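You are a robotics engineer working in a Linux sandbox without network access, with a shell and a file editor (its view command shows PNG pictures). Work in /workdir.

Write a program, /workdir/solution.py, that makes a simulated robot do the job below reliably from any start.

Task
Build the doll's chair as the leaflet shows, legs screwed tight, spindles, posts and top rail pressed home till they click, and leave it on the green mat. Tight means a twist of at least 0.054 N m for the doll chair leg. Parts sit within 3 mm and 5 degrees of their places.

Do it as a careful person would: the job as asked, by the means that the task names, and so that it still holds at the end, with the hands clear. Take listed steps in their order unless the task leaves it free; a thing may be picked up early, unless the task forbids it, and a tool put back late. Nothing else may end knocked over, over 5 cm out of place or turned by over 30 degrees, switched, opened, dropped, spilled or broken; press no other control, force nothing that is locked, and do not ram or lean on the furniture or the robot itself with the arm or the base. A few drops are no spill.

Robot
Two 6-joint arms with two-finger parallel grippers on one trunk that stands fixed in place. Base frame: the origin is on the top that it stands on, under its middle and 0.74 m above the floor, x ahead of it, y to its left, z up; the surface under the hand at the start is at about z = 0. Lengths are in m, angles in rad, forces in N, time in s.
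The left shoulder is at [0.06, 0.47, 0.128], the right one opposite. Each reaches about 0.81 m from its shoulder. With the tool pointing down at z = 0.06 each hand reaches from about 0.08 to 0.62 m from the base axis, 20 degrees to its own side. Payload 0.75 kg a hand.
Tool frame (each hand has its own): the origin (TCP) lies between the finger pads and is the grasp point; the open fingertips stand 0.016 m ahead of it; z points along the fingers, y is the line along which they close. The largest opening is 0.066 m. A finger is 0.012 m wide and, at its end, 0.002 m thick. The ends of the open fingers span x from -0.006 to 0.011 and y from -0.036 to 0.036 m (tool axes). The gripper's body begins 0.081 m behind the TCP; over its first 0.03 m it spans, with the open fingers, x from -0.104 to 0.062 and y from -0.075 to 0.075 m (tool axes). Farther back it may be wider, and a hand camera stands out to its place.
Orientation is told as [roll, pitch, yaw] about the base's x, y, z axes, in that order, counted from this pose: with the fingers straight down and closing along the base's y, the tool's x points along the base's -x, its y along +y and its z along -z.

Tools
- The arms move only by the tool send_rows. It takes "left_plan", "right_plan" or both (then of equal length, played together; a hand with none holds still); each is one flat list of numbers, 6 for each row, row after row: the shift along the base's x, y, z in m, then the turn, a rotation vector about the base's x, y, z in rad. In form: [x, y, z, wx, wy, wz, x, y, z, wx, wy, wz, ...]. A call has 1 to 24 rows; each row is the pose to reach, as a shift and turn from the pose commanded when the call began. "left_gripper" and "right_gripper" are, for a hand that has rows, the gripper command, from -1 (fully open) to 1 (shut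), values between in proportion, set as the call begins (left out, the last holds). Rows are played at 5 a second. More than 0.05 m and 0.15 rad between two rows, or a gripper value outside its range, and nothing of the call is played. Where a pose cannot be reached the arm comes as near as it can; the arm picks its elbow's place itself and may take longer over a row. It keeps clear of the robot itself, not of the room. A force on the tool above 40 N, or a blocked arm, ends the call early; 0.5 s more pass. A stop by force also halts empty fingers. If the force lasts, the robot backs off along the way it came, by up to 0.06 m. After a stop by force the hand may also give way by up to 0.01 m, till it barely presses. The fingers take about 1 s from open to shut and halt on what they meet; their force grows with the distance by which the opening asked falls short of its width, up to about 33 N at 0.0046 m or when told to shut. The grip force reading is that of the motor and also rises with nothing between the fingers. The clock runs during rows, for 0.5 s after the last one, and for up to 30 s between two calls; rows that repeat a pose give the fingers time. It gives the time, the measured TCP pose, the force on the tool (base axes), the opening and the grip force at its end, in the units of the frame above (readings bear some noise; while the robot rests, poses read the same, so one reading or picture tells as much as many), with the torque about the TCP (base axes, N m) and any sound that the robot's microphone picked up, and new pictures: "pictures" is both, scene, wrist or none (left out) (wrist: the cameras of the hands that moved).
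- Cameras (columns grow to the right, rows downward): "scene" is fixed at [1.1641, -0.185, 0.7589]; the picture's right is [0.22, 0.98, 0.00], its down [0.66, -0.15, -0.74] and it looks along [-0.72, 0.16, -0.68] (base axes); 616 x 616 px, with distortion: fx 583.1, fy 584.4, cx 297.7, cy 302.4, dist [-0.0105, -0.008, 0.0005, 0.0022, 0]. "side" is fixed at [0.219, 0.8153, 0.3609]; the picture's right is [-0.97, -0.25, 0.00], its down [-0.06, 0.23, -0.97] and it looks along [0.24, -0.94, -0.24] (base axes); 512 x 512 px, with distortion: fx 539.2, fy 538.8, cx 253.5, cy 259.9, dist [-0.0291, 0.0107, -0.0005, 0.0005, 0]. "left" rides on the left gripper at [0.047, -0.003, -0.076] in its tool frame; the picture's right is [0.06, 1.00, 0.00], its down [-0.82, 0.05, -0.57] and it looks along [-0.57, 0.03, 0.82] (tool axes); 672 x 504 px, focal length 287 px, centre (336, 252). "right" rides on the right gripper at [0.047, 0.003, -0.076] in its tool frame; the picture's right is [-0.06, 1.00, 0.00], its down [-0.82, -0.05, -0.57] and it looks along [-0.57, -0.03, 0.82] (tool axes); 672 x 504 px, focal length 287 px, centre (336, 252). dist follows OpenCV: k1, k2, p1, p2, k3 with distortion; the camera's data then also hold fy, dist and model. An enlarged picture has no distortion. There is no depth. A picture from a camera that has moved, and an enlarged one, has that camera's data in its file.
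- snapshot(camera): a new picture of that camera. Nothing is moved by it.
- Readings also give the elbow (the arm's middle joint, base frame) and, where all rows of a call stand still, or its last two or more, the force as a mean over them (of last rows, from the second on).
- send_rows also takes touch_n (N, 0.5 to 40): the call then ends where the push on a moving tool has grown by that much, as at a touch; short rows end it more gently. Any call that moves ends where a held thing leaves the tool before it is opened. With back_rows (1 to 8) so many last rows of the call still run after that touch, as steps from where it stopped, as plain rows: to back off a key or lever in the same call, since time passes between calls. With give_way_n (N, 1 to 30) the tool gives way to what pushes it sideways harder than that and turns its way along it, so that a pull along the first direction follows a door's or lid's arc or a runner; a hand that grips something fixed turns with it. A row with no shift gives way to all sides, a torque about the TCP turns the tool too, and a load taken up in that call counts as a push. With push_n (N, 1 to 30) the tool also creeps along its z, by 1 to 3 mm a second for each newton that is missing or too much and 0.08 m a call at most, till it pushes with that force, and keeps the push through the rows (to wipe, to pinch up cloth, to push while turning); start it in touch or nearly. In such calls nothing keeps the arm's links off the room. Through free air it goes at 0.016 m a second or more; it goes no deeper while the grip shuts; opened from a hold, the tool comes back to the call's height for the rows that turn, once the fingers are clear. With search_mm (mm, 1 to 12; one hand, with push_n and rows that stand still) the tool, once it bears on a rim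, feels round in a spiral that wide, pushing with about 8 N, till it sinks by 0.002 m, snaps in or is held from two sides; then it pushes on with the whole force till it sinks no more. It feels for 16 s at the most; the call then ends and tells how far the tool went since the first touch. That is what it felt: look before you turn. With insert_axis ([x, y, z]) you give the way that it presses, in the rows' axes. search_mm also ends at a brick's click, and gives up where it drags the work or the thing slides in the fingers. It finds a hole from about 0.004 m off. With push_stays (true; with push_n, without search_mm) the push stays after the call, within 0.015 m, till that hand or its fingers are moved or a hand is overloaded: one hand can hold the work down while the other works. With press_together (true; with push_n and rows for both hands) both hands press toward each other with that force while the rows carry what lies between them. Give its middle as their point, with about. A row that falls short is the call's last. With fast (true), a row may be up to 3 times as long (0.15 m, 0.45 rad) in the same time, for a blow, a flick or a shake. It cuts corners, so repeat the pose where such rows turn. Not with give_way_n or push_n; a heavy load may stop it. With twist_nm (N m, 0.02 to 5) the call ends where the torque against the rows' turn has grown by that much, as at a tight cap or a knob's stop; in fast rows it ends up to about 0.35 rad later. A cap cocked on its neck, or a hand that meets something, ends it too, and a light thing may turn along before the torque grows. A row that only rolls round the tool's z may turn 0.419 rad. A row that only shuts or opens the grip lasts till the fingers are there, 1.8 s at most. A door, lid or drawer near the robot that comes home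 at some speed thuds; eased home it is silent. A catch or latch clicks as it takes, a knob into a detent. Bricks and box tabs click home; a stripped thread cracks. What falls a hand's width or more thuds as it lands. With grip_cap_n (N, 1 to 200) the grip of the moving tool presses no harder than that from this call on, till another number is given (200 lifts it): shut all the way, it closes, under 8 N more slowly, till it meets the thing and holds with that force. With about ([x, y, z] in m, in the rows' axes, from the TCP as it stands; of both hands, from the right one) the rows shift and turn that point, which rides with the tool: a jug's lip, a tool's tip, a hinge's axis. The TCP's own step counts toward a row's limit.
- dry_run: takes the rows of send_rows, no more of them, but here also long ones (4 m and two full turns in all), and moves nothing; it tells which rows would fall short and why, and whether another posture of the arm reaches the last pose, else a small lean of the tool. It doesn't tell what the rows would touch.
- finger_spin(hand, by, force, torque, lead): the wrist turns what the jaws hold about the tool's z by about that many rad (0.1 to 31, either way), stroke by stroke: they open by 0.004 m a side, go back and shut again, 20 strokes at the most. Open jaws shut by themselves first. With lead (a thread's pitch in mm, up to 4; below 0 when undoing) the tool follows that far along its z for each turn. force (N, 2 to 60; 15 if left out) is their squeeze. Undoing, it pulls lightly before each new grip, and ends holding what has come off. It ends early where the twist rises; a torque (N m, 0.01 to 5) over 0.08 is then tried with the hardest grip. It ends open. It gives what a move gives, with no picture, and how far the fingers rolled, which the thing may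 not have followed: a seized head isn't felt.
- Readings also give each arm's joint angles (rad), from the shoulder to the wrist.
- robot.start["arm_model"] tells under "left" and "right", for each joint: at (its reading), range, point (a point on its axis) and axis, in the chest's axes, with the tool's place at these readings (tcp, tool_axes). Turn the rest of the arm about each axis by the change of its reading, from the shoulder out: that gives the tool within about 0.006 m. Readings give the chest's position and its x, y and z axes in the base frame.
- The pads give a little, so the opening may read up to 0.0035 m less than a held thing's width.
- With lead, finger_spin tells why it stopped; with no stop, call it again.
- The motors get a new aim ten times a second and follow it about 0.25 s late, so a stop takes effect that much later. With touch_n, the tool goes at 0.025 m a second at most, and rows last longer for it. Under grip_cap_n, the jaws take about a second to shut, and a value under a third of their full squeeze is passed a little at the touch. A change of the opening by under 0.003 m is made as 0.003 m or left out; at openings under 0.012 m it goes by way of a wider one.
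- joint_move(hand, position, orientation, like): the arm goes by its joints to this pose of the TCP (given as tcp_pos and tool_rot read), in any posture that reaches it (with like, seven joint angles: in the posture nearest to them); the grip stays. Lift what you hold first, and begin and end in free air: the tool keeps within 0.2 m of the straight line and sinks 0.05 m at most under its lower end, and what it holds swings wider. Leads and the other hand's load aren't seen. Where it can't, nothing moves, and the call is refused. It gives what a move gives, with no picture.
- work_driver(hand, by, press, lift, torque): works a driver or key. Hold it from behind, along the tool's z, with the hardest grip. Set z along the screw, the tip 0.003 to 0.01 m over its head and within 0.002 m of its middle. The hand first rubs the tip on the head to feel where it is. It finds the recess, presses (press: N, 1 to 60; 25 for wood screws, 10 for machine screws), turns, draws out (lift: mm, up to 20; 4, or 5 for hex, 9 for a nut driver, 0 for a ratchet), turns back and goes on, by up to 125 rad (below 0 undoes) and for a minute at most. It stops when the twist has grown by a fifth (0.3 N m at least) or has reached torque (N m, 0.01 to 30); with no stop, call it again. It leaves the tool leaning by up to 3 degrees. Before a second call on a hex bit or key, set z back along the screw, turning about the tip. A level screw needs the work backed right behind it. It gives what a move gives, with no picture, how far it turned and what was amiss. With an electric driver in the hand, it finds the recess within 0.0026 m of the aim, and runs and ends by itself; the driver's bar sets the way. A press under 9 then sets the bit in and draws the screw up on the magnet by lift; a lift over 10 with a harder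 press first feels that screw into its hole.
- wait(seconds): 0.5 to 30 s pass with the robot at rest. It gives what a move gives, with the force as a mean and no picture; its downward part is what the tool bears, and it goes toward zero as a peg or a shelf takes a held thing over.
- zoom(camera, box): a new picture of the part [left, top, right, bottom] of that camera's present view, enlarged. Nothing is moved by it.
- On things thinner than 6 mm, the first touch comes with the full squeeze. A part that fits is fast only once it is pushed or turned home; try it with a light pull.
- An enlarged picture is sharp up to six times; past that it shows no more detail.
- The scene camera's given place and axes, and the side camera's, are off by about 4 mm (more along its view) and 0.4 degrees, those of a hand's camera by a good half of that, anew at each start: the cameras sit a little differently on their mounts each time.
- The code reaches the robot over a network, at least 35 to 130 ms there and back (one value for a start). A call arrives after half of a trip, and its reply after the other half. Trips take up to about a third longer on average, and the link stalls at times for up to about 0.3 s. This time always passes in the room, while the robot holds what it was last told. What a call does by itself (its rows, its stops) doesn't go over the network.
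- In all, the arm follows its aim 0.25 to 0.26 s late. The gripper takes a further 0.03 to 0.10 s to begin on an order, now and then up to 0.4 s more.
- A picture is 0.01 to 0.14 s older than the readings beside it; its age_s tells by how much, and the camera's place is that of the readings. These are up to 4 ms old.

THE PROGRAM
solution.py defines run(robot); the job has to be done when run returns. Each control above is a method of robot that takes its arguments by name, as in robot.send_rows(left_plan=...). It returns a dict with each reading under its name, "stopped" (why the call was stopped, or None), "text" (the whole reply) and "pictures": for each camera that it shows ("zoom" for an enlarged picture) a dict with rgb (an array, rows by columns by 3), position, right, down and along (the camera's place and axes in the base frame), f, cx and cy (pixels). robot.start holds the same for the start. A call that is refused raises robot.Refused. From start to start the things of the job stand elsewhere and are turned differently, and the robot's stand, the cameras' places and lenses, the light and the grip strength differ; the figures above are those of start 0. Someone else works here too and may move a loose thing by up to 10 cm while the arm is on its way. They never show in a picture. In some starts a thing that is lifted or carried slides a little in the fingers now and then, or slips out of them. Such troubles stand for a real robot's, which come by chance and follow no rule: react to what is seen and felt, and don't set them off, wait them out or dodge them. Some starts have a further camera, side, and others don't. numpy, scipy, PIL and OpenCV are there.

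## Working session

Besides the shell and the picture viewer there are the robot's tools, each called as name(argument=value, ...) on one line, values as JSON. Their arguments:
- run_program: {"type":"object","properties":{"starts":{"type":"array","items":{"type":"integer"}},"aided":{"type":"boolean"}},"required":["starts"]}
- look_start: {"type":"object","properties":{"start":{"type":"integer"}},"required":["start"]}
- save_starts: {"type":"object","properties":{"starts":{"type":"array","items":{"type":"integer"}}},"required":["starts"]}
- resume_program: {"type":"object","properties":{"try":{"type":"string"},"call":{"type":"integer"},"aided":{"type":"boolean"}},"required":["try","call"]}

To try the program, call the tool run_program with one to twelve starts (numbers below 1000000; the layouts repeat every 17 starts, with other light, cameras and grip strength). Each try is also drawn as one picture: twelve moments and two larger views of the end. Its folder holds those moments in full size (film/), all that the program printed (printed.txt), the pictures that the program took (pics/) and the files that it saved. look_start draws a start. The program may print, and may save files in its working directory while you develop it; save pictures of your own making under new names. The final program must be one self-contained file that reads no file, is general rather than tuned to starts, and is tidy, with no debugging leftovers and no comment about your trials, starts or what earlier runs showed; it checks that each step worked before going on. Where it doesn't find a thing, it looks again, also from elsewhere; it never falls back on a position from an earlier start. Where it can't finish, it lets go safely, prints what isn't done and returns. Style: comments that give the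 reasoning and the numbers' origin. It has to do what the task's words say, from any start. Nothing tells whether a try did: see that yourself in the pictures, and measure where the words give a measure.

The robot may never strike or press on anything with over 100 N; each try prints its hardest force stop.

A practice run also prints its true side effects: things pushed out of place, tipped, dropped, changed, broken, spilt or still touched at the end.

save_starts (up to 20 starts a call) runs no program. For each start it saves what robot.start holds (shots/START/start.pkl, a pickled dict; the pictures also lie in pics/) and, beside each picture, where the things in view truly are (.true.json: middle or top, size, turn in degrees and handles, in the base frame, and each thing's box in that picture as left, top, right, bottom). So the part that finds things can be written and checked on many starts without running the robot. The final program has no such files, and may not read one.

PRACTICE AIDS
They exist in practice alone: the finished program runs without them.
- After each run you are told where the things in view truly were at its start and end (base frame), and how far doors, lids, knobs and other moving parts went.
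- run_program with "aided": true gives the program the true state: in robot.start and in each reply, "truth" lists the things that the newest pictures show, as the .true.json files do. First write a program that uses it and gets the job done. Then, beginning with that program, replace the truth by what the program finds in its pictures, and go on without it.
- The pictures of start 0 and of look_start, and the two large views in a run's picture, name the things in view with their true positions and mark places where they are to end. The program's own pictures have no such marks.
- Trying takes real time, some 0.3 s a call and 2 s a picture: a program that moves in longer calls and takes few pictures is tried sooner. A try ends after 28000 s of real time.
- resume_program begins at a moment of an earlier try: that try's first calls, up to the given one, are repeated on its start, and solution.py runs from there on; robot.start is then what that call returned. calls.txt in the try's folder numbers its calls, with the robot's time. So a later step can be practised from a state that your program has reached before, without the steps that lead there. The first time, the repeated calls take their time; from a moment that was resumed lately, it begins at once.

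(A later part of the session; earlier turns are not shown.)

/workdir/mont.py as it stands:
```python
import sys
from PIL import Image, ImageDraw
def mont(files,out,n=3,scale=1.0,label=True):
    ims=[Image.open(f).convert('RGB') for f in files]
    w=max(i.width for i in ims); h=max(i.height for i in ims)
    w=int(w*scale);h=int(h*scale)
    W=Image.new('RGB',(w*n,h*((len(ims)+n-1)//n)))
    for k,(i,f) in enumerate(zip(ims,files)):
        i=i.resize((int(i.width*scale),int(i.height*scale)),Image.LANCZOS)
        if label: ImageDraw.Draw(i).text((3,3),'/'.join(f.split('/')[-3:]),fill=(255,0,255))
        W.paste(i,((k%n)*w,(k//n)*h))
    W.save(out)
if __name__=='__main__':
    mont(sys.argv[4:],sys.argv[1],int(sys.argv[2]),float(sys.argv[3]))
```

```bash
cd /workdir; cat > kin.py <<'EOF'
import numpy as np
from scipy.spatial.transform import Rotation as Rot
R0=np.diag([-1.,1,-1])
def rv(v): return Rot.from_rotvec(v).as_matrix()
def lg(R): return Rot.from_matrix(R).as_rotvec()
def rpy2R(r): return Rot.from_euler('xyz',r).as_matrix()@R0
def R2rpy(R): return Rot.from_matrix(R@R0).as_euler('xyz')
IDX=[0,1,3,4,5,6]
class Kin:
    def __init__(s,m,chest=(0,0,0.128)):
        s.at=np.array(m['at'])[IDX]; s.pt=np.array(m['point'])[IDX]+chest
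        a=np.array(m['axis'])[IDX]; s.ax=a/np.linalg.norm(a,axis=1)[:,None]
        s.p0=np.array(m['tcp'])+chest
        u,_,vt=np.linalg.svd(np.array(m['tool_axes']).T); s.R0=u@vt
        s.rng=np.array(m['range'])[IDX]
    def fk(s,q,jac=False):
        R=np.eye(3); t=np.zeros(3); A=[];P=[]
        for i in range(6):
            A.append(R@s.ax[i]); P.append(R@s.pt[i]+t)
            Ri=rv(s.ax[i]*(q[i]-s.at[i]))
            t=R@(s.pt[i]-Ri@s.pt[i])+t; R=R@Ri
        p=R@s.p0+t; R=R@s.R0
        if not jac: return p,R
        A=np.array(A);P=np.array(P)
        return p,R,np.vstack([np.cross(A,p-P).T,A.T]),P
    def ik(s,p,R,q):
        q=np.array(q,float)
        for _ in range(60):
            pp,RR,J,_=s.fk(q,True)
            e=np.r_[p-pp,lg(R@RR.T)]
            if np.abs(e).max()<1e-7: break
            d=np.linalg.solve(J.T@J+1e-6*np.eye(6),J.T@e)
            q+=d*min(1,0.4/np.abs(d).max())
        return q,np.abs(e).max()
EOF
python3 -c "
import pickle,numpy as np
from kin import *
np.set_printoptions(precision=1,suppress=True,linewidth=200)
st=pickle.load(open('shots/0/start.pkl','rb'))
K=Kin(st['arm_model']['right'])
log=pickle.load(open('runs/003_start0/log.pkl','rb'))
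p=np.array([0.43,-0.12,0.22]);R=R0.copy()
print(np.mean([l[3] for l in log]))
for i,(n,k,r,dt) in enumerate(log[5:-2]):
    row=np.array(k['right_plan']);p=p+row[:3];R=rv(row[3:])@R
    q=np.array(r['right_joint angles'])[IDX]
    qc,_=K.ik(p,R,q)
    pm=np.array(r['right_tcp_pos']);Rm=rpy2R(r['right_tool_rot'])
    if i<100 and i%1==0 or i%4==0: print(i,(p-[0.43,-0.12,0.22])*1e3,(pm-[0.43,-0.12,0.22])*1e3,lg(Rm@R.T)*1e3,'dq',(q-qc)*1e3,'fk',(K.fk(q)[0]-pm)*1e3,r['right_contact_force'])
" | cut -c1-190 | head -120
```

```text
0.7203077694878506
0 [2. 0. 0.] [ 0.4  0.4 -7.4] [-14.   10.   -1.9] dq [ 4.2  4.8 16.  -2.5 -4.9  4.9] fk [0.1 0.4 0.3] [-9.6, -8.8, -5.5]
1 [4. 0. 0.] [ 2.1  1.1 -7.6] [-14.   10.    0.1] dq [ 4.8  7.8 12.8 -2.5 -1.7  5.6] fk [ 0.2  0.  -0.1] [-10.6, -10.0, -5.3]
2 [6. 0. 0.] [ 4.8  0.4 -7.3] [-14.   10.   -1.9] dq [ 2.5  7.4 12.3 -2.5 -0.8  3.2] fk [ 0.2 -0.2 -0. ] [-10.5, -8.6, -5.9]
3 [8. 0. 0.] [ 6.4  1.2 -7.7] [-14.   10.   -1.9] dq [ 5.2  6.6 14.7 -2.5 -4.4  3.9] fk [-0.   0.2  0.1] [-10.0, -9.6, -6.6]
4 [10.  0.  0.] [ 8.5  1.3 -8.1] [-14.   10.    0.1] dq [ 4.8  6.3 17.  -2.5 -5.4  5.5] fk [-0. -0. -0.] [-10.0, -10.7, -5.8]
5 [12.  0.  0.] [10.1  0.7 -8. ] [-16.   12.   -1.9] dq [ 5.4  3.5 23.5 -2.5 -8.   4.1] fk [-0.2  0.5 -0.5] [-11.6, -10.6, -6.0]
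6 [14.  0.  0.] [13.1  0.1 -7.5] [-14.   10.   -1.9] dq [ 3.   5.  18.2 -3.5 -4.3  3.7] fk [-0.2  0.1 -0.3] [-11.1, -10.4, -6.7]
7 [16.  0.  0.] [15.1  1.  -8.4] [-14.   10.   -1.9] dq [ 3.6  6.7 17.6 -3.5 -6.4  4.3] fk [ 0.1 -0.1 -0.1] [-10.5, -8.9, -5.5]
8 [14.  0.  0.] [ 15.1   0.8 -12.2] [-19.   16.   -1.8] dq [ 1.  19.   7.2 -3.5 -2.3  1.7] fk [-0.  -0.   0.3] [7.4, 7.0, 4.5]
9 [12.  0.  0.] [ 14.6   0.4 -16.7] [-25.   22.   -1.7] dq [-1.6 31.5  0.5 -3.5  1.  -0.9] fk [0.2 0.1 0.2] [11.1, 10.0, 5.0]
10 [10.  0.  0.] [ 12.6   0.3 -19.3] [-30.   28.   -1.6] dq [-2.2 36.3  3.  -3.5  1.6 -1.5] fk [ 0.3 -0.1 -0.3] [12.8, 12.9, 5.2]
11 [8. 0. 0.] [ 11.2   1.2 -19.4] [-30.   26.   -1.6] dq [-1.8 40.6 -4.3 -3.5  3.6 -1.1] fk [ 0.2 -0.3 -0.3] [12.9, 12.3, 6.4]
12 [6. 0. 0.] [  9.    1.  -18.5] [-30.   26.   -1.6] dq [-0.5 40.4 -6.7 -2.5  6.2  0.2] fk [-0.4  0.4 -0.4] [13.6, 12.3, 5.7]
13 [4. 0. 0.] [  6.9   0.9 -18.5] [-30.   26.   -1.6] dq [-2.2 40.8 -6.2 -2.5  5.3 -1.4] fk [ 0.4  0.  -0.7] [14.3, 11.7, 6.0]
14 [2. 0. 0.] [  4.7   1.  -18.4] [-30.   26.   -1.6] dq [-0.8 39.8 -6.  -2.5  8.1 -0.1] fk [-0.3 -0.  -0.2] [12.6, 11.3, 5.0]
15 [0. 0. 0.] [  2.9   1.2 -18.1] [-30.   26.   -1.6] dq [-0.5 39.5 -8.1 -2.5  6.5  0.2] fk [-0.2  0.3  0.3] [12.4, 12.2, 5.5]
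16 [-2.  0.  0.] [  0.6   0.5 -18.6] [-28.   26.   -1.6] dq [-1.2 34.9  2.4 -2.5  1.6 -0.5] fk [-0.2  0.2  0.1] [11.7, 11.2, 5.0]
17 [-4.  0.  0.] [ -1.6   0.6 -17.9] [-30.   26.   -1.6] dq [-1.9 37.  -1.5 -2.6  4.4 -1.2] fk [ 0.3 -0.  -0.4] [12.3, 11.8, 5.1]
18 [-6.  0.  0.] [ -3.4   0.6 -18.2] [-30.   26.   -1.6] dq [-1.7 36.9  0.  -2.6  4.  -1. ] fk [-0.  -0.  -0.5] [12.5, 11.1, 4.4]
19 [-8.  0.  0.] [ -5.6   0.9 -18.3] [-30.   26.   -1.6] dq [-2.4 36.5  1.1 -2.6  1.3 -1.7] fk [ 0.7 -0.3 -0.5] [12.6, 11.9, 5.6]
20 [-10.   0.   0.] [ -7.2   0.6 -17.6] [-30.   26.   -1.6] dq [-1.2 37.  -3.5 -2.6  4.4 -0.5] fk [-0.1  0.5  0. ] [11.8, 11.5, 5.0]
21 [-12.   0.   0.] [ -9.1   0.7 -17.5] [-28.   25.   -1.6] dq [-3.  38.2 -3.6 -2.6  5.3 -2.3] fk [ 0.4 -0.3 -0.6] [12.5, 11.1, 4.8]
22 [-14.   0.   0.] [-10.7   0.7 -17.4] [-30.   25.   -1.6] dq [-1.8 39.3 -6.4 -2.6  5.  -1.1] fk [-0.1  0.5 -0.4] [11.7, 10.6, 4.0]
23 [-16.   0.   0.] [-13.2   0.4 -17.5] [-30.   25.   -1.6] dq [-2.6 34.2 -0.9 -2.6  3.6 -0.9] fk [ 0.1 -0.1  0.7] [11.0, 10.5, 4.4]
24 [-14.   0.   0.] [-13.5   0.2 -17.8] [-30.   26.   -1.6] dq [ 1.2 25.3 17.6 -2.6 -5.   1.9] fk [-0.1  0.3  0. ] [2.0, 1.7, -0.8]
25 [-12.   0.   0.] [-13.3   0.6 -15.2] [-26.   21.   -1.7] dq [ 4.  17.2 23.4 -2.6 -7.7  3.7] fk [ 0.1  0.3 -0.2] [-4.4, -4.1, -4.3]
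26 [-10.   0.   0.] [-11.2   0.1 -10.6] [-19.   16.   -1.8] dq [ 3.8  9.  21.5 -2.6 -6.6  2.5] fk [-0.4  0.3 -0.2] [-7.1, -6.7, -4.8]
27 [-8.  0.  0.] [-9.7  0.4 -7.2] [-14.   11.   -0.9] dq [ 2.6  5.5 17.1 -3.6 -3.7  3.3] fk [ 0.6 -0.7 -0.5] [-8.5, -8.1, -6.5]
28 [-6.  0.  0.] [-8.1  0.7 -7.7] [-14.   11.    0.1] dq [ 4.3  3.9 19.  -3.6 -6.   5. ] fk [ 0.4 -0.3  0.2] [-10.0, -9.1, -5.6]
29 [-4.  0.  0.] [-6.   0.2 -8.1] [-14.   11.   -0.9] dq [ 5.1  4.  22.5 -3.6 -7.6  3.8] fk [-0.   0.4 -0.5] [-9.4, -9.1, -5.5]
30 [-2.  0.  0.] [-3.5 -0.4 -7.4] [-16.   11.   -0.9] dq [ 2.8  2.9 21.4 -3.5 -5.4  3.5] fk [ 0.  -0.  -0.3] [-9.8, -8.2, -6.4]
31 [0. 0. 0.] [-1.9  0.3 -7. ] [-14.   11.   -0.9] dq [ 5.5  2.5 19.9 -3.5 -5.5  4.2] fk [-0.4  0.4 -0. ] [-9.6, -8.9, -6.4]
32 [0. 2. 0.] [-0.6  1.3 -7.8] [-14.   11.   -0.9] dq [ 0.6  4.3 21.1 -3.6 -5.5  1.3] fk [ 0.1 -0.3 -0.5] [-9.9, -9.0, -5.2]
33 [0. 4. 0.] [ 0.1  2.  -7.7] [-14.   11.   -0.9] dq [-2.2  1.9 23.8 -3.6 -7.8 -1.5] fk [ 0.3 -0.1 -0.1] [-9.9, -9.8, -5.3]
34 [0. 6. 0.] [ 0.4  4.6 -7.7] [-16.   11.   -0.9] dq [-2.   6.1 16.3 -3.6 -3.5 -1.3] fk [ 0.3 -0.3 -0.1] [-10.0, -9.7, -6.6]
35 [0. 8. 0.] [ 0.4  6.  -8. ] [-14.   11.   -0.9] dq [-2.8  2.9 25.5 -3.6 -9.5 -2.1] fk [ 0.5 -0.1 -0.8] [-9.8, -10.2, -6.6]
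36 [ 0. 10.  0.] [ 0.8  8.6 -7.4] [-14.   11.   -0.9] dq [-1.6  7.3 11.5 -3.6 -3.  -0.9] fk [0.2 0.3 0.3] [-10.8, -9.4, -5.7]
37 [ 0. 12.  0.] [ 0.2 10.3 -7.5] [-16.   11.   -0.9] dq [-1.4  5.3 17.6 -3.6 -4.9 -0.7] fk [ 0.4  0.4 -0.2] [-9.5, -10.6, -6.0]
38 [ 0. 14.  0.] [ 0.5 12.  -7.1] [-14.   11.   -0.9] dq [-2.1  2.6 21.7 -3.6 -5.5 -1.4] fk [ 0.   0.  -0.4] [-9.7, -10.6, -4.8]
39 [ 0. 16.  0.] [ 0.9 14.6 -8. ] [-16.   11.   -0.9] dq [-1.9  5.3 18.2 -3.6 -4.7 -1.2] fk [-0.1 -0.1  0.1] [-10.0, -9.1, -5.7]
40 [ 0. 14.  0.] [ 0.9 14.7 -8. ] [-14.   11.   -0.9] dq [ 0.9 17.6 -4.3 -3.6  5.5  1.6] fk [-0.1 -0.2  0.1] [5.3, 4.9, 3.0]
41 [ 0. 12.  0.] [  0.6  14.2 -14.8] [-25.   21.   -1.7] dq [ 3.6 29.3  0.6 -3.6  2.1  4.3] fk [-0.   0.1 -0.5] [8.6, 8.9, 4.4]
42 [ 0. 10.  0.] [  0.5  13.1 -19.6] [-32.   26.    0.4] dq [ 5.4 39.3 -2.5 -3.6  4.   4.1] fk [-0.   0.3 -0. ] [10.2, 11.9, 4.1]
43 [0. 8. 0.] [  0.7  10.6 -18.3] [-30.   26.   -1.6] dq [ 4.2 36.9 -1.5 -3.6  4.5  4.9] fk [-0.1  0.1 -0.3] [12.7, 13.7, 5.6]
44 [0. 6. 0.] [  1.2   8.6 -19.4] [-30.   26.   -1.6] dq [ 4.  39.1 -0.7 -3.6  1.5  4.7] fk [-0.   0.5 -0.5] [13.2, 12.6, 5.2]
45 [0. 4. 0.] [  0.8   6.7 -19.5] [-30.   26.   -1.6] dq [ 2.8 35.9  3.8 -3.6  1.2  3.5] fk [ 0.3 -0.6 -0. ] [11.8, 13.0, 6.1]
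46 [0. 2. 0.] [  0.4   4.6 -17.9] [-30.   26.   -1.6] dq [ 3.6 35.3  0.1 -3.6  2.5  4.3] fk [ 0.5 -0.1 -0.2] [11.5, 11.5, 3.9]
47 [0. 0. 0.] [  1.1   2.5 -19.1] [-30.   26.   -1.6] dq [ 3.5 37.5  0.9 -3.5  1.5  4.2] fk [ 0.1  0.1 -0.3] [13.2, 12.3, 5.7]
48 [ 0. -2.  0.] [  0.8   0.7 -18.7] [-30.   26.   -1.6] dq [ 4.3 36.4  1.3 -3.5  1.2  5.1] fk [ 0.   0.2 -0.2] [12.2, 12.4, 5.6]
49 [ 0. -4.  0.] [  0.5  -1.3 -18.9] [-30.   26.   -1.6] dq [ 4.2 34.   7.2 -3.5 -1.3  4.9] fk [ 0.1 -0.2 -0.5] [13.4, 11.4, 4.9]
50 [ 0. -6.  0.] [  1.1  -4.1 -18.5] [-30.   26.   -1.6] dq [ 3.1 35.4  2.6 -3.5  0.9  3.8] fk [ 0.1  0.4 -0.2] [11.3, 12.0, 5.0]
51 [ 0. -8.  0.] [  0.8  -4.9 -18.7] [-30.   26.   -1.6] dq [ 4.  36.6  0.4 -3.5  1.9  4.7] fk [ 0.2 -0.3  0.1] [12.3, 11.6, 5.3]
52 [  0. -10.   0.] [  1.1  -7.7 -18.2] [-30.   26.   -1.6] dq [ 3.9 35.6  0.5 -3.5  2.7  4.7] fk [-0.3  0.2  0.1] [12.7, 11.8, 4.6]
53 [  0. -12.   0.] [  0.9  -9.7 -17.8] [-28.   25.   -1.6] dq [ 3.9 33.5  3.1 -3.5 -0.7  4.6] fk [0.1 0.3 0.1] [11.5, 10.8, 4.6]
54 [  0. -14.   0.] [  0.3 -11.9 -17.9] [-28.   26.   -1.6] dq [ 4.8 32.1  4.  -3.5 -0.2  3.6] fk [0.1 0.6 0.7] [12.1, 11.1, 4.8]
55 [  0. -16.   0.] [  1.3 -14.2 -17.7] [-28.   26.   -1.6] dq [ 2.8 34.6  2.2 -3.5  3.1  3.6] fk [-0.3  0.  -0.2] [12.8, 11.1, 4.7]
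56 [  0. -14.   0.] [  1.3 -14.3 -17.6] [-28.   26.   -1.6] dq [-0.2 27.1 15.  -3.5 -4.2  0.6] fk [-0.   0.4 -0.3] [5.8, 4.8, 1.4]
57 [  0. -12.   0.] [  0.7 -12.5 -15. ] [-24.   21.   -1.7] dq [-0.1 19.5 17.1 -3.5 -5.7  0.6] fk [0.1 0.2 0.3] [-4.9, -5.5, -4.8]
58 [  0. -10.   0.] [  1.1 -11.2 -10.3] [-17.   14.   -1.9] dq [-1.1 11.6 16.5 -3.5 -6.3 -0.3] fk [-0.2  0.3 -0.4] [-8.3, -7.3, -5.8]
59 [ 0. -8.  0.] [ 0.9 -9.8 -8. ] [-14.   10.   -1.9] dq [-2.   5.6 18.4 -3.5 -7.1 -1.3] fk [-0.1  0.2 -0.2] [-9.5, -8.3, -6.0]
60 [ 0. -6.  0.] [ 1.  -7.9 -7.1] [-14.   10.   -1.9] dq [-1.9  7.4 11.6 -3.5 -2.1 -1.2] fk [-0.2  0.4 -0. ] [-8.2, -8.3, -5.2]
61 [ 0. -4.  0.] [ 0.9 -5.4 -7.8] [-16.   10.   -1.9] dq [-1.8  8.  14.2 -3.5 -3.3 -1.1] fk [-0.1 -0.1 -0.4] [-9.4, -8.8, -5.7]
62 [ 0. -2.  0.] [ 0.7 -4.  -8. ] [-16.   10.   -1.9] dq [-2.7  4.4 18.3 -3.5 -4.8 -1.9] fk [-0.  -0.1  0.5] [-9.8, -9.9, -5.2]
63 [0. 0. 0.] [ 0.6 -1.6 -7.5] [-14.   10.   -1.9] dq [-1.5  6.5 14.9 -3.5 -4.5 -0.8] fk [ 0.1  0.3 -0.1] [-10.1, -9.8, -6.7]
64 [0. 0. 2.] [ 0.3 -1.9 -7.1] [-16.   12.   -1.9] dq [ -1.5   2.8  26.4  -3.5 -10.3  -0.8] fk [0.  0.2 0.1] [-10.1, -8.4, -5.2]
65 [0. 0. 4.] [ 0.1 -1.5 -4. ] [-14.   10.   -1.9] dq [-0.5  3.9 23.2 -3.6 -8.2  0.2] fk [-0.   0.3 -0.7] [-10.5, -8.8, -6.0]
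66 [0. 0. 6.] [ 0.7 -0.9 -2.6] [-14.   10.   -1.9] dq [-0.5  6.7 18.6 -3.6 -6.4  0.2] fk [-0.2  0.  -0.1] [-7.6, -7.2, -4.7]
67 [0. 0. 8.] [ 0.3 -1.3 -0.1] [-14.   10.   -1.9] dq [-0.5  2.2 22.5 -3.6 -9.9  0.2] fk [0.1 0.4 0.5] [-10.2, -9.9, -6.3]
68 [ 0.  0. 10.] [ 0.6 -0.6  1.1] [-16.   10.   -1.9] dq [-0.5  7.5 17.  -3.6 -6.6  0.2] fk [0.2 0.  0.2] [-6.2, -5.8, -3.9]
69 [ 0.  0. 12.] [ 0.2 -1.   3.5] [-16.   10.   -1.9] dq [-0.5  2.4 25.1 -3.6 -8.6  0.2] fk [-0.1 -0.2  0.1] [-9.8, -8.8, -6.1]
70 [ 0.  0. 14.] [ 1.  -0.2  5.7] [-14.   10.   -1.9] dq [-0.5  9.9 12.  -3.6 -3.1  0.2] fk [-0.1 -0.2 -0.2] [-8.0, -7.2, -4.3]
71 [ 0.  0. 16.] [ 0.6 -0.5  8.6] [-14.   10.   -1.9] dq [-0.5  7.1 11.7 -3.6 -1.9  0.1] fk [ 0.  -0.2  0.5] [-10.2, -9.7, -6.7]
72 [ 0.  0. 14.] [ 0.9 -0.1  8.5] [-12.    9.   -1.9] dq [-0.5 12.9 -6.  -3.6  5.9  0.2] fk [ 0.3 -0.1  0.6] [3.9, 2.8, 3.3]
73 [ 0.  0. 12.] [1.6 0.2 2. ] [-18.   14.   -1.9] dq [-0.5 18.4  2.1 -3.6  1.4  0.2] fk [0. 0. 0.] [6.6, 7.0, 4.3]
74 [ 0.  0. 10.] [ 1.9  0.8 -1.1] [-19.   16.   -1.8] dq [-0.5 23.5 -4.  -3.6  4.4  0.2] fk [ 0.1 -0.2  0.3] [8.0, 6.6, 5.3]
75 [0. 0. 8.] [ 1.7  0.7 -8.6] [-26.   23.   -1.7] dq [-0.5 28.2  8.5 -3.6 -0.9  0.2] fk [ 0.2 -0.2 -0.2] [11.8, 10.4, 5.4]
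76 [0. 0. 6.] [  2.    1.  -10.2] [-26.   23.   -1.7] dq [-0.5 30.7  0.6 -3.6  2.6  0.2] fk [ 0.2 -0.2  0.4] [11.1, 9.7, 5.4]
77 [0. 0. 4.] [  2.3   1.2 -11.8] [-26.   23.   -1.7] dq [-0.5 34.9 -6.8 -3.6  7.8  0.2] fk [ 0.  -0.3 -0. ] [11.9, 10.6, 4.9]
78 [0. 0. 2.] [  2.2   1.  -15.9] [-30.   26.   -1.6] dq [-0.5 37.8 -2.6 -3.5  5.7  0.2] fk [ 0.2 -0.1 -0.6] [13.4, 12.2, 6.1]
79 [0. 0. 0.] [  2.1   0.9 -18.8] [-30.   26.   -1.6] dq [-0.5 34.5  4.9 -3.5  1.5  0.2] fk [-0.  -0.3 -0.2] [13.0, 12.1, 4.7]
80 [ 0.  0. -2.] [  2.    1.1 -20.7] [-30.   26.   -1.6] dq [-0.5 38.  -1.1 -3.5  4.   0.2] fk [ 0.4 -0.1 -0.4] [12.8, 12.7, 4.0]
81 [ 0.  0. -4.] [  2.4   1.4 -22.4] [-30.   26.   -1.6] dq [-0.5 39.3 -5.8 -3.5  6.4  0.2] fk [ 0.1 -0.3  0. ] [12.6, 11.6, 4.7]
82 [ 0.  0. -6.] [  2.2   1.2 -24.2] [-30.   26.   -1.6] dq [-0.5 38.4 -4.1 -3.5  4.6  0.2] fk [ 0.3 -0.1 -0.2] [11.9, 11.1, 3.6]
83 [ 0.  0. -8.] [  1.8   1.  -26.3] [-30.   26.   -1.6] dq [-0.5 36.3 -0.  -3.5  3.6  0.2] fk [ 0.3 -0.3 -0.2] [11.6, 11.5, 5.1]
84 [  0.   0. -10.] [  2.    1.  -28.4] [-30.   26.   -1.6] dq [-0.5 37.1 -1.7 -3.5  3.5  0.2] fk [ 0.3 -0.2 -0. ] [13.6, 11.4, 5.2]
85 [  0.   0. -12.] [  1.6   0.7 -30.6] [-30.   26.   -1.6] dq [-0.5 36.7  1.  -3.5  3.3  0.2] fk [ 0.4 -0.2 -0.4] [12.7, 11.9, 4.6]
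86 [  0.   0. -14.] [  1.6   0.7 -32.2] [-30.   26.   -1.6] dq [-0.5 34.1  2.9 -3.5  1.9  0.2] fk [ 0.2 -0.3 -0. ] [11.1, 12.6, 4.2]
87 [  0.   0. -16.] [  1.4   0.6 -34.8] [-30.   26.   -1.6] dq [-0.5 34.5  6.  -3.5 -0.6  0.2] fk [ 0.4 -0.3 -0.5] [11.7, 10.5, 5.0]
88 [  0.   0. -14.] [  1.    0.3 -34.6] [-31.   28.   -1.6] dq [-0.5 30.1 16.9 -3.5 -7.1  0.2] fk [ 0.4 -0.3  0.3] [3.8, 3.0, -2.2]
89 [  0.   0. -12.] [  0.6  -0.3 -33. ] [-31.   28.   -1.6] dq [-0.5 27.7 22.  -3.5 -8.7  0.2] fk [ 0.4 -0.   0.5] [-0.6, -0.4, -4.5]
90 [  0.   0. -10.] [  0.5  -0.3 -28.9] [-30.   26.   -1.6] dq [-0.5 25.1 21.3 -3.5 -7.5  0.2] fk [ 0.4 -0.2 -0.1] [-2.2, -1.6, -3.0]
91 [ 0.  0. -8.] [  0.5  -0.3 -24.8] [-26.   23.   -1.7] dq [-0.5 22.3 19.  -3.5 -7.4  0.2] fk [ 0.6 -0.  -0.1] [-3.3, -4.1, -4.1]
92 [ 0.  0. -6.] [  0.8   0.1 -20. ] [-23.   19.   -0.8] dq [-0.5 19.4 13.9 -3.5 -4.4  0.2] fk [ 0.3 -0.4  0.1] [-4.8, -5.6, -4.8]
93 [ 0.  0. -4.] [  0.1  -0.5 -16.8] [-22.   18.   -1.8] dq [-0.5 16.3 15.2 -3.5 -2.6  0.2] fk [ 0.5 -0.3  0.1] [-6.4, -5.3, -4.3]
94 [ 0.  0. -2.] [  0.5  -0.3 -12.1] [-19.   14.   -1.9] dq [-0.5 13.  12.9 -3.5 -2.   0.2] fk [ 0.1 -0.5 -0.2] [-7.7, -7.1, -5.5]
95 [0. 0. 0.] [ -0.1  -0.3 -10.6] [-19.   14.   -1.9] dq [-0.5  9.5 19.9 -3.5 -5.5  0.2] fk [ 0.3 -0.8  0. ] [-7.5, -8.1, -4.5]
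96 [0. 0. 0.] [-0.6  0.  -9.7] [-24.   16.    0.2] dq [ 2.3 18.4  1.3 -6.1  9.1  1.1] fk [ 0.3 -0.2 -0. ] [-0.1, -0.5, -0.3]
97 [0. 0. 0.] [  0.1   1.6 -14.8] [-24.   24.   -1.7] dq [ 2.2 27.1  3.  -1.6  1.5  2.3] fk [0.5 0.1 0.1] [10.1, 9.8, 5.5]
98 [0. 0. 0.] [  0.6   2.3 -17.4] [-30.   25.   -1.6] dq [ 5.1 35.5 -0.9 -6.1  4.8  3.5] fk [-0.   0.2 -0.5] [12.3, 10.3, 5.6]
99 [0. 0. 0.] [  0.8   1.7 -18.1] [-31.   24.   -1.6] dq [ 4.  34.8  1.5 -6.6  3.8  5. ] fk [ 0.1  0.1 -0.1] [10.8, 12.3, 5.0]
100 [0. 0. 0.] [  1.6   2.  -19. ] [-33.   26.   -2.6] dq [ 3.9 39.9 -3.8 -7.1  5.8  5.5] fk [-0.1  0.2 -0.3] [12.0, 11.8, 5.2]
104 [0. 0. 0.] [  1.1   1.7 -18. ] [-23.   26.    3.3] dq [ 0.8 29.6  8.4  0.9 -2.8 -2.9] fk [-0.1 -0.   0.4] [5.8, 5.1, 0.4]
108 [0. 0. 0.] [ 0.1 -2.  -7.9] [-11.   14.    0.1] dq [-3.9  0.5 25.1  0.9 -9.2 -3.5] fk [ 0.1 -0.2  0.3] [-8.6, -8.3, -5.4]
112 [0. 0. 0.] [ 0.7 -1.4 -6.9] [-7. 14. -3.] dq [-4.4  4.4 17.   5.  -5.3 -0.6] fk [-0.3  0.1 -0.2] [-9.1, -8.3, -4.6]
116 [0. 0. 0.] [ 1.1 -1.  -8.2] [-6. 16. -4.] dq [-5.6  6.  16.4  7.4 -8.2  0.1] fk [0.1 0.2 0.4] [-6.6, -6.1, -3.3]
120 [0. 0. 0.] [  0.7   0.  -10.8] [-18.   16.    0.1] dq [-0.1 14.2 13.2 -1.1 -4.1 -1.3] fk [-0.1  0.3 -0.1] [6.5, 7.1, 3.8]
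124 [0. 0. 0.] [  1.    2.7 -19.1] [-31.1  25.9   4.4] dq [ 4.  39.3 -3.5 -3.9  4.3 -1.6] fk [0.1 0.2 0. ] [13.3, 12.8, 4.6]
128 [0. 0. 0.] [  0.5   1.8 -18.5] [-30.   27.    0.7] dq [ 2.2 32.8  5.9 -4.7  1.9  0.9] fk [ 0.5 -0.5  0.1] [1.5, 0.3, -2.7]
132 [0. 0. 0.] [-1.3  0.6 -7.5] [-16.   11.    2.9] dq [ 4.8  7.  13.8 -5.5 -1.5  0.9] fk [-0.1 -0.   0. ] [-8.5, -7.9, -4.8]
136 [0. 0. 0.] [  0.7   0.8 -10.2] [-15.9  17.   -0.7] dq [-1.  20.6 -0.5  0.8  3.4  0.2] fk [ 0.4 -0.3 -0.1] [6.5, 6.2, 4.3]
140 [0. 0. 0.] [  1.8   1.2 -18.4] [-29.9  29.1  -3.7] dq [-0.5 37.7 -3.5 -3.   6.8  3.8] fk [ 0.4 -0.3  0.2] [13.4, 12.3, 5.3]
144 [0. 0. 0.] [  2.4   0.2 -18.7] [-24.   29.   -1.9] dq [-4.2 30.9 10.4  3.6 -4.1 -1.7] fk [ 0.1  0.1 -0.1] [13.1, 12.2, 5.6]
148 [0. 0. 0.] [  2.2   0.7 -18.1] [-25.   33.   -1.8] dq [-5.2 35.2 -0.8  5.   4.4  0.2] fk [ 0.5 -0.4  0.3] [11.6, 11.1, 4.8]
152 [0. 0. 0.] [  0.3   2.  -18.5] [-26.   28.   -1.5] dq [ 1.3 32.8  7.1  0.2  0.2  3.7] fk [ 0.4 -0.3 -0.3] [1.3, 0.8, -2.4]
156 [0. 0. 0.] [-1.2 -0.7 -7.7] [-12.   12.   -2.3] dq [ 0.3  2.  22.6 -0.2 -7.   3. ] fk [ 0.1 -0.2  0.1] [-9.9, -9.0, -5.3]
160 [0. 0. 0.] [-1.   0.5 -7.4] [-12.1  11.9   1.1] dq [ 1.5  7.5  9.9 -0.5 -0.5  2.2] fk [ 0.2 -0.3  0.7] [-0.3, 0.8, 1.6]
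164 [0. 0. 0.] [-0.9  0.5 -8.1] [-14.8  15.3  -0.9] dq [ 1.5 13.5  4.9 -0.5  2.4  3.2] fk [ 0.5  0.  -0.2] [-4.6, -5.2, -2.2]
168 [0. 0. 0.] [-0.7  0.5 -8.1] [-15.1  15.    2.1] dq [ 1.5 13.5  5.  -0.5  2.4  1.2] fk [ 0.3  0.  -0.2] [-3.7, -4.6, -2.1]
172 [0. 0. 0.] [-0.5  0.5 -8.1] [-14.5  15.5   6.1] dq [ 1.5 14.5  2.9 -0.5  2.5 -5.8] fk [ 0.4  0.3 -0.1] [-5.5, -4.7, -2.7]
```

```bash
cd /workdir; cat > cam.py <<'EOF'
import json, numpy as np, cv2
from PIL import Image
class Cam:
    def __init__(s,p):
        s.rgb=p.get('rgb'); s.o=np.array(p['position'],float)
        u,_,vt=np.linalg.svd(np.array([p['right'],p['down'],p['along']],float).T); s.R=u@vt
        s.f=p['f']; s.fy=p.get('fy',p['f']); s.cx=p['cx']; s.cy=p['cy']; s.dist=np.array(p.get('dist',[0]*5),float)
        s.K=np.array([[s.f,0,s.cx],[0,s.fy,s.cy],[0,0,1]])
    def proj(s,P):
        P=np.atleast_2d(P); c=(P-s.o)@s.R
        return cv2.projectPoints(c,np.zeros(3),np.zeros(3),s.K,s.dist)[0].reshape(-1,2)
    def ray(s,uv):
        uv=np.atleast_2d(np.array(uv,float))
        n=cv2.undistortPoints(uv.reshape(-1,1,2),s.K,s.dist).reshape(-1,2)
        return np.c_[n,np.ones(len(n))]@s.R.T
    def plane(s,uv,z):
        d=s.ray(uv); return s.o+d*((z-s.o[2])/d[:,2])[:,None]
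def load(path):
    path=path.replace('.png','')
    p=json.load(open(path+'.json')); p['rgb']=np.array(Image.open(path+'.png').convert('RGB')); return Cam(p)
EOF
python3 -c "
from cam import *
np.set_printoptions(precision=4,suppress=True)
c=load('runs/002_start0/pics/009_zoom')
a=np.radians(139);Rz=np.array([[np.cos(a),-np.sin(a)],[np.sin(a),np.cos(a)]])
ins=c.plane([[1636-1344,132],[1811-1344,210],[1680-1344,374],[1482-1344,305]],0.027)
print(ins, ins.mean(0)); print((ins[:,:2]-ins.mean(0)[:2])@Rz)
mat=c.plane([[1604-1344,67],[1742-1344,577]],0.005); print(mat,mat.mean(0),(mat[:,:2]-mat.mean(0)[:2])@Rz)
"; ls runs/003_start0/pics; python3 mont.py view/a.png 2 1.3 runs/003_start0/pics/19*_right.png
```

```text
[[ 0.3584 -0.0847  0.027 ]
 [ 0.4213 -0.0223  0.027 ]
 [ 0.4993 -0.0913  0.027 ]
 [ 0.4459 -0.1612  0.027 ]] [ 0.4312 -0.0899  0.027 ]
[[ 0.0584  0.0439]
 [ 0.0518 -0.0445]
 [-0.0523 -0.0436]
 [-0.0579  0.0442]]
[[ 0.2879 -0.0885  0.005 ]
 [ 0.5837 -0.0843  0.005 ]] [ 0.4358 -0.0864  0.005 ] [[ 0.1102  0.0986]
 [-0.1102 -0.0986]]
000_left.json
000_left.png
000_right.json
000_right.png
000_scene.json
000_scene.png
000_side.json
000_side.png
227_right.json
227_right.png
228_right.json
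228_right.pngTraceback (most recent call last):
  File "/workdir/mont.py", line 14, in <module>
    mont(sys.argv[4:],sys.argv[1],int(sys.argv[2]),float(sys.argv[3]))
    ~~~~^^^^^^^^^^^^^^^^^^^^^^^^^^^^^^^^^^^^^^^^^^^^^^^^^^^^^^^^^^^^^^
  File "/workdir/mont.py", line 4, in mont
    ims=[Image.open(f).convert('RGB') for f in files]
         ~~~~~~~~~~^^^
    fp = builtins.open(filename, "rb")
FileNotFoundError: [Errno 2] No such file or directory: 'runs/003_start0/pics/19*_right.png'
```

View /workdir/view/a.png

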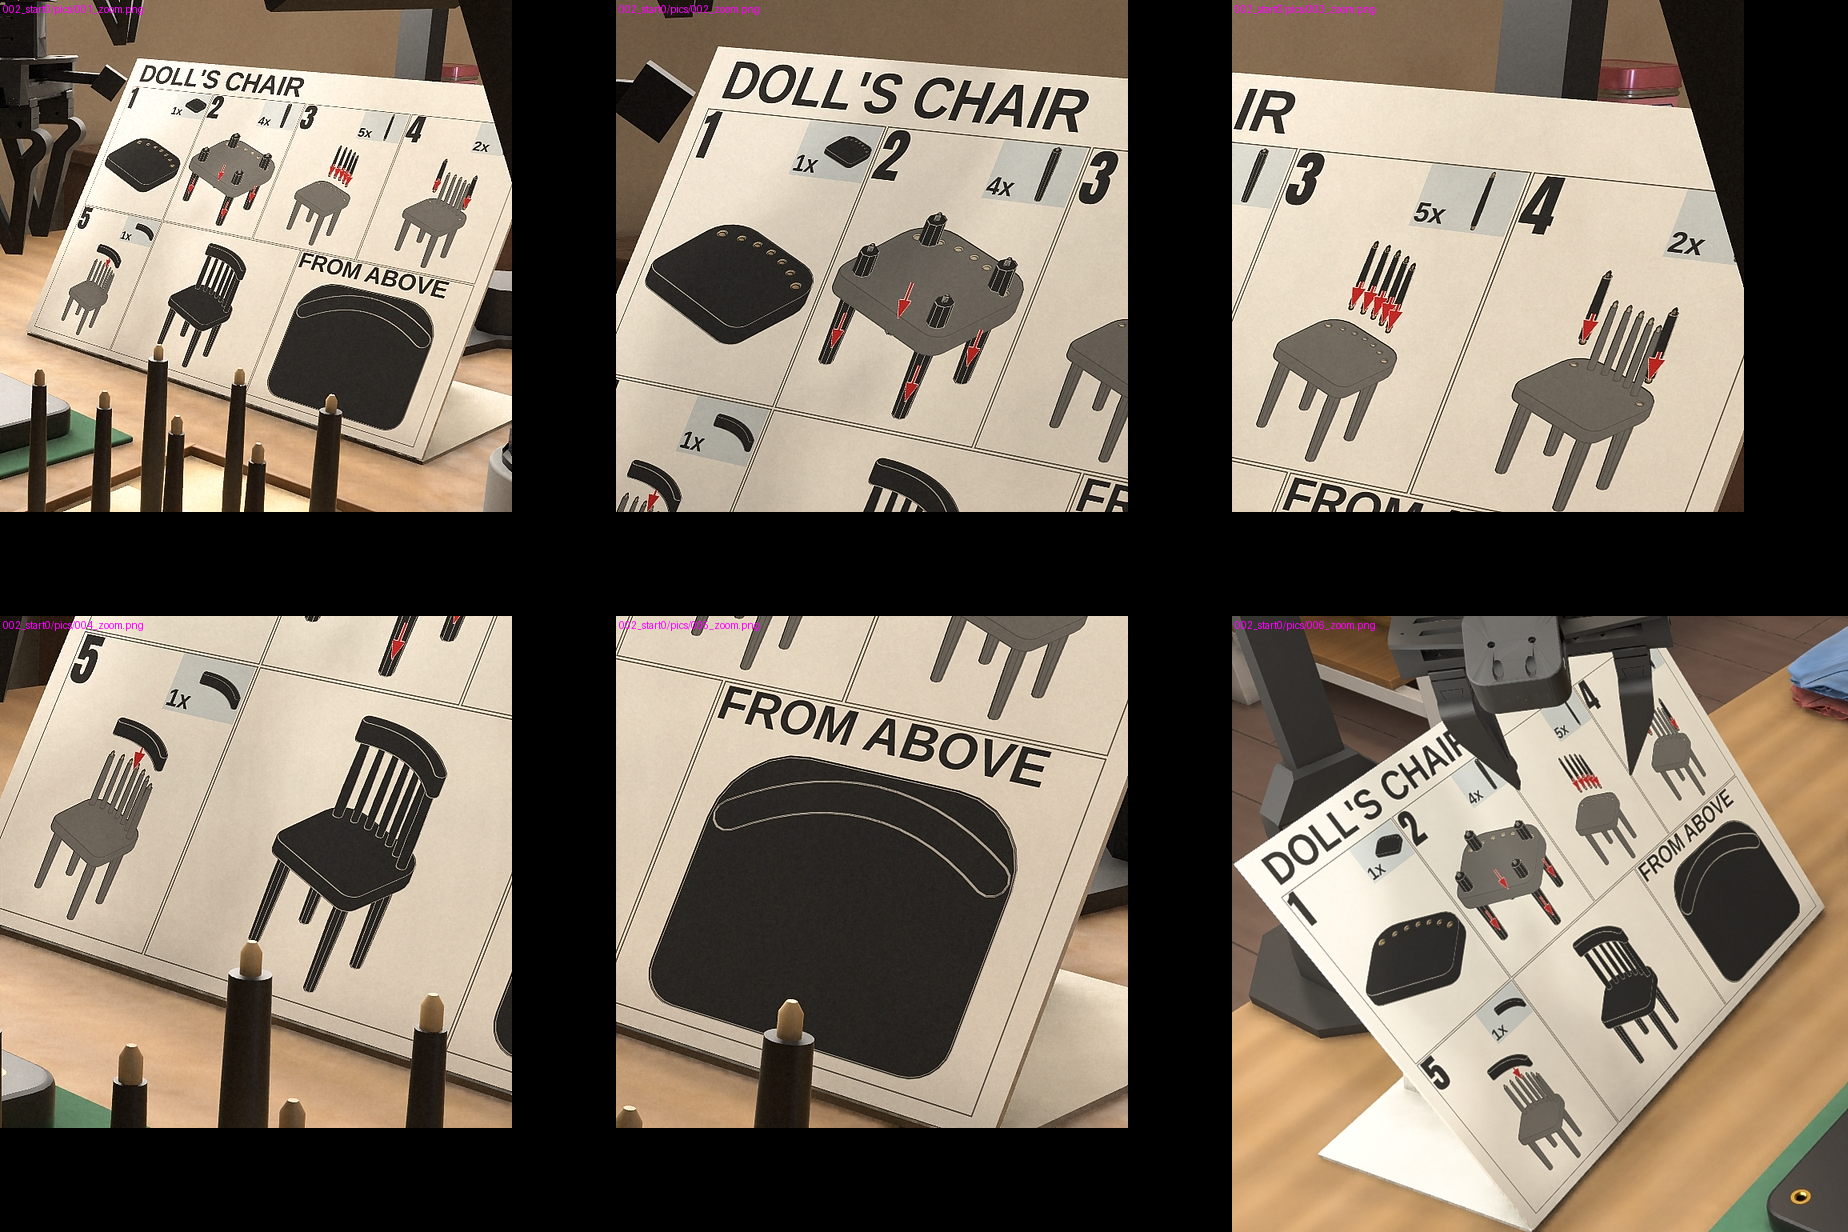

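```bash
cd /workdir; python3 mont.py view/a.png 2 1 runs/003_start0/pics/22*_right.png
```

```text
(no output)
```

View /workdir/view/a.png

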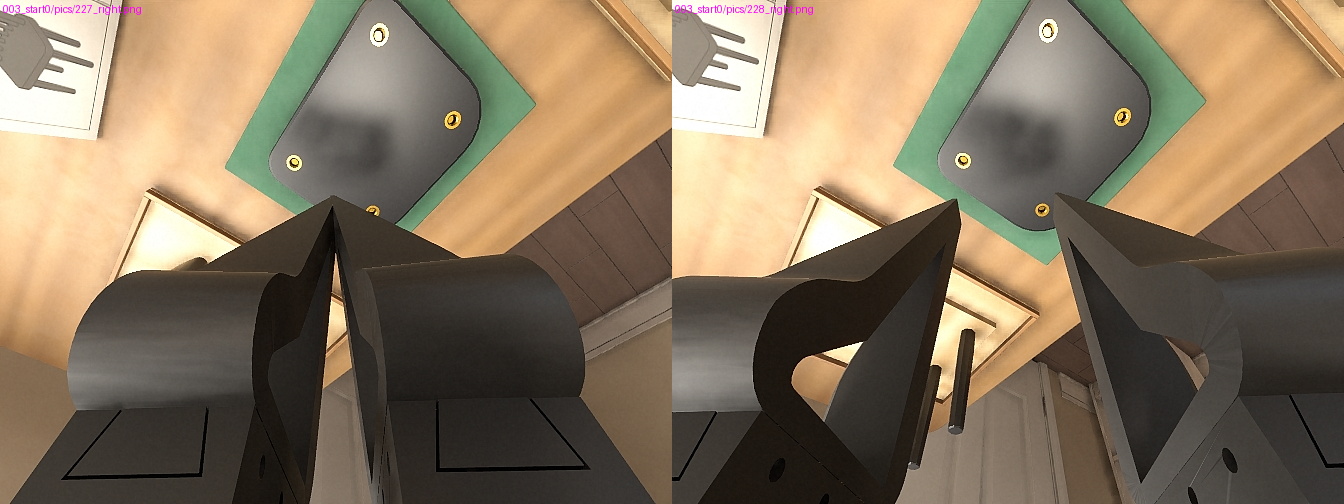

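```bash
cd /workdir; cat > solution.py <<'EOF'
import numpy as np, pickle, os, time, sys
sys.path.insert(0,'/workdir')
from kin import *
def run(robot):
    log=[]
    def call(name,**k):
        t=time.time()
        r=getattr(robot,name)(**k)
        log.append((name,k,r,time.time()-t))
        return r
    seat=[t for t in robot.start['truth'] if 'seat' in t['name']][0]
    c=np.array(seat['centre'])
    park={'left':[0.3,0.3,0.33],'right':[0.5,-0.45,0.33]}
    for h in park: call('joint_move',hand=h,position=park[h],orientation=[0,0,0])
    rng=np.random.default_rng(1)
    for h in ('right','left'):
        y0=0.75 if h=='right' else -0.95
        for i in range(14):
            yaw=y0+rng.uniform(-1.5,1.5)
            z=rng.uniform(0.13,0.27)
            R=rv([0,0,yaw])@rv([rng.uniform(-.15,.15),rng.uniform(-0.05,0.4),0])@R0
            cam=c+[0,0,0.011]
            d=R@np.array([-0.27,0,0.96])
            cam=cam-d*(z+0.076)/abs(d[2])
            p=cam-R@[0.047,0,-0.076]
            try: r=call('joint_move',hand=h,position=p.tolist(),orientation=R2rpy(R).tolist())
            except robot.Refused as e: print(e); continue
            r=call('send_rows',**{h+'_plan':[0]*12},pictures='wrist')
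            if i%4==0:
                d=np.array([np.cos(y0),np.sin(y0),0])*0.015
                for s in (1,-1):
                    r=call('send_rows',**{h+'_plan':[*(s*d),0,0,0]*2},pictures='wrist')
                d=np.array([-np.sin(y0),np.cos(y0),0])*0.015
                for s in (1,-1):
                    r=call('send_rows',**{h+'_plan':[*(s*d),0,0,0]*2},pictures='wrist')
        call('joint_move',hand=h,position=park[h],orientation=[0,0,0])
    pickle.dump((robot.start,log),open('log.pkl','wb'))
    print(sum(l[3] for l in log))
EOF
```

```text
(no output)
```

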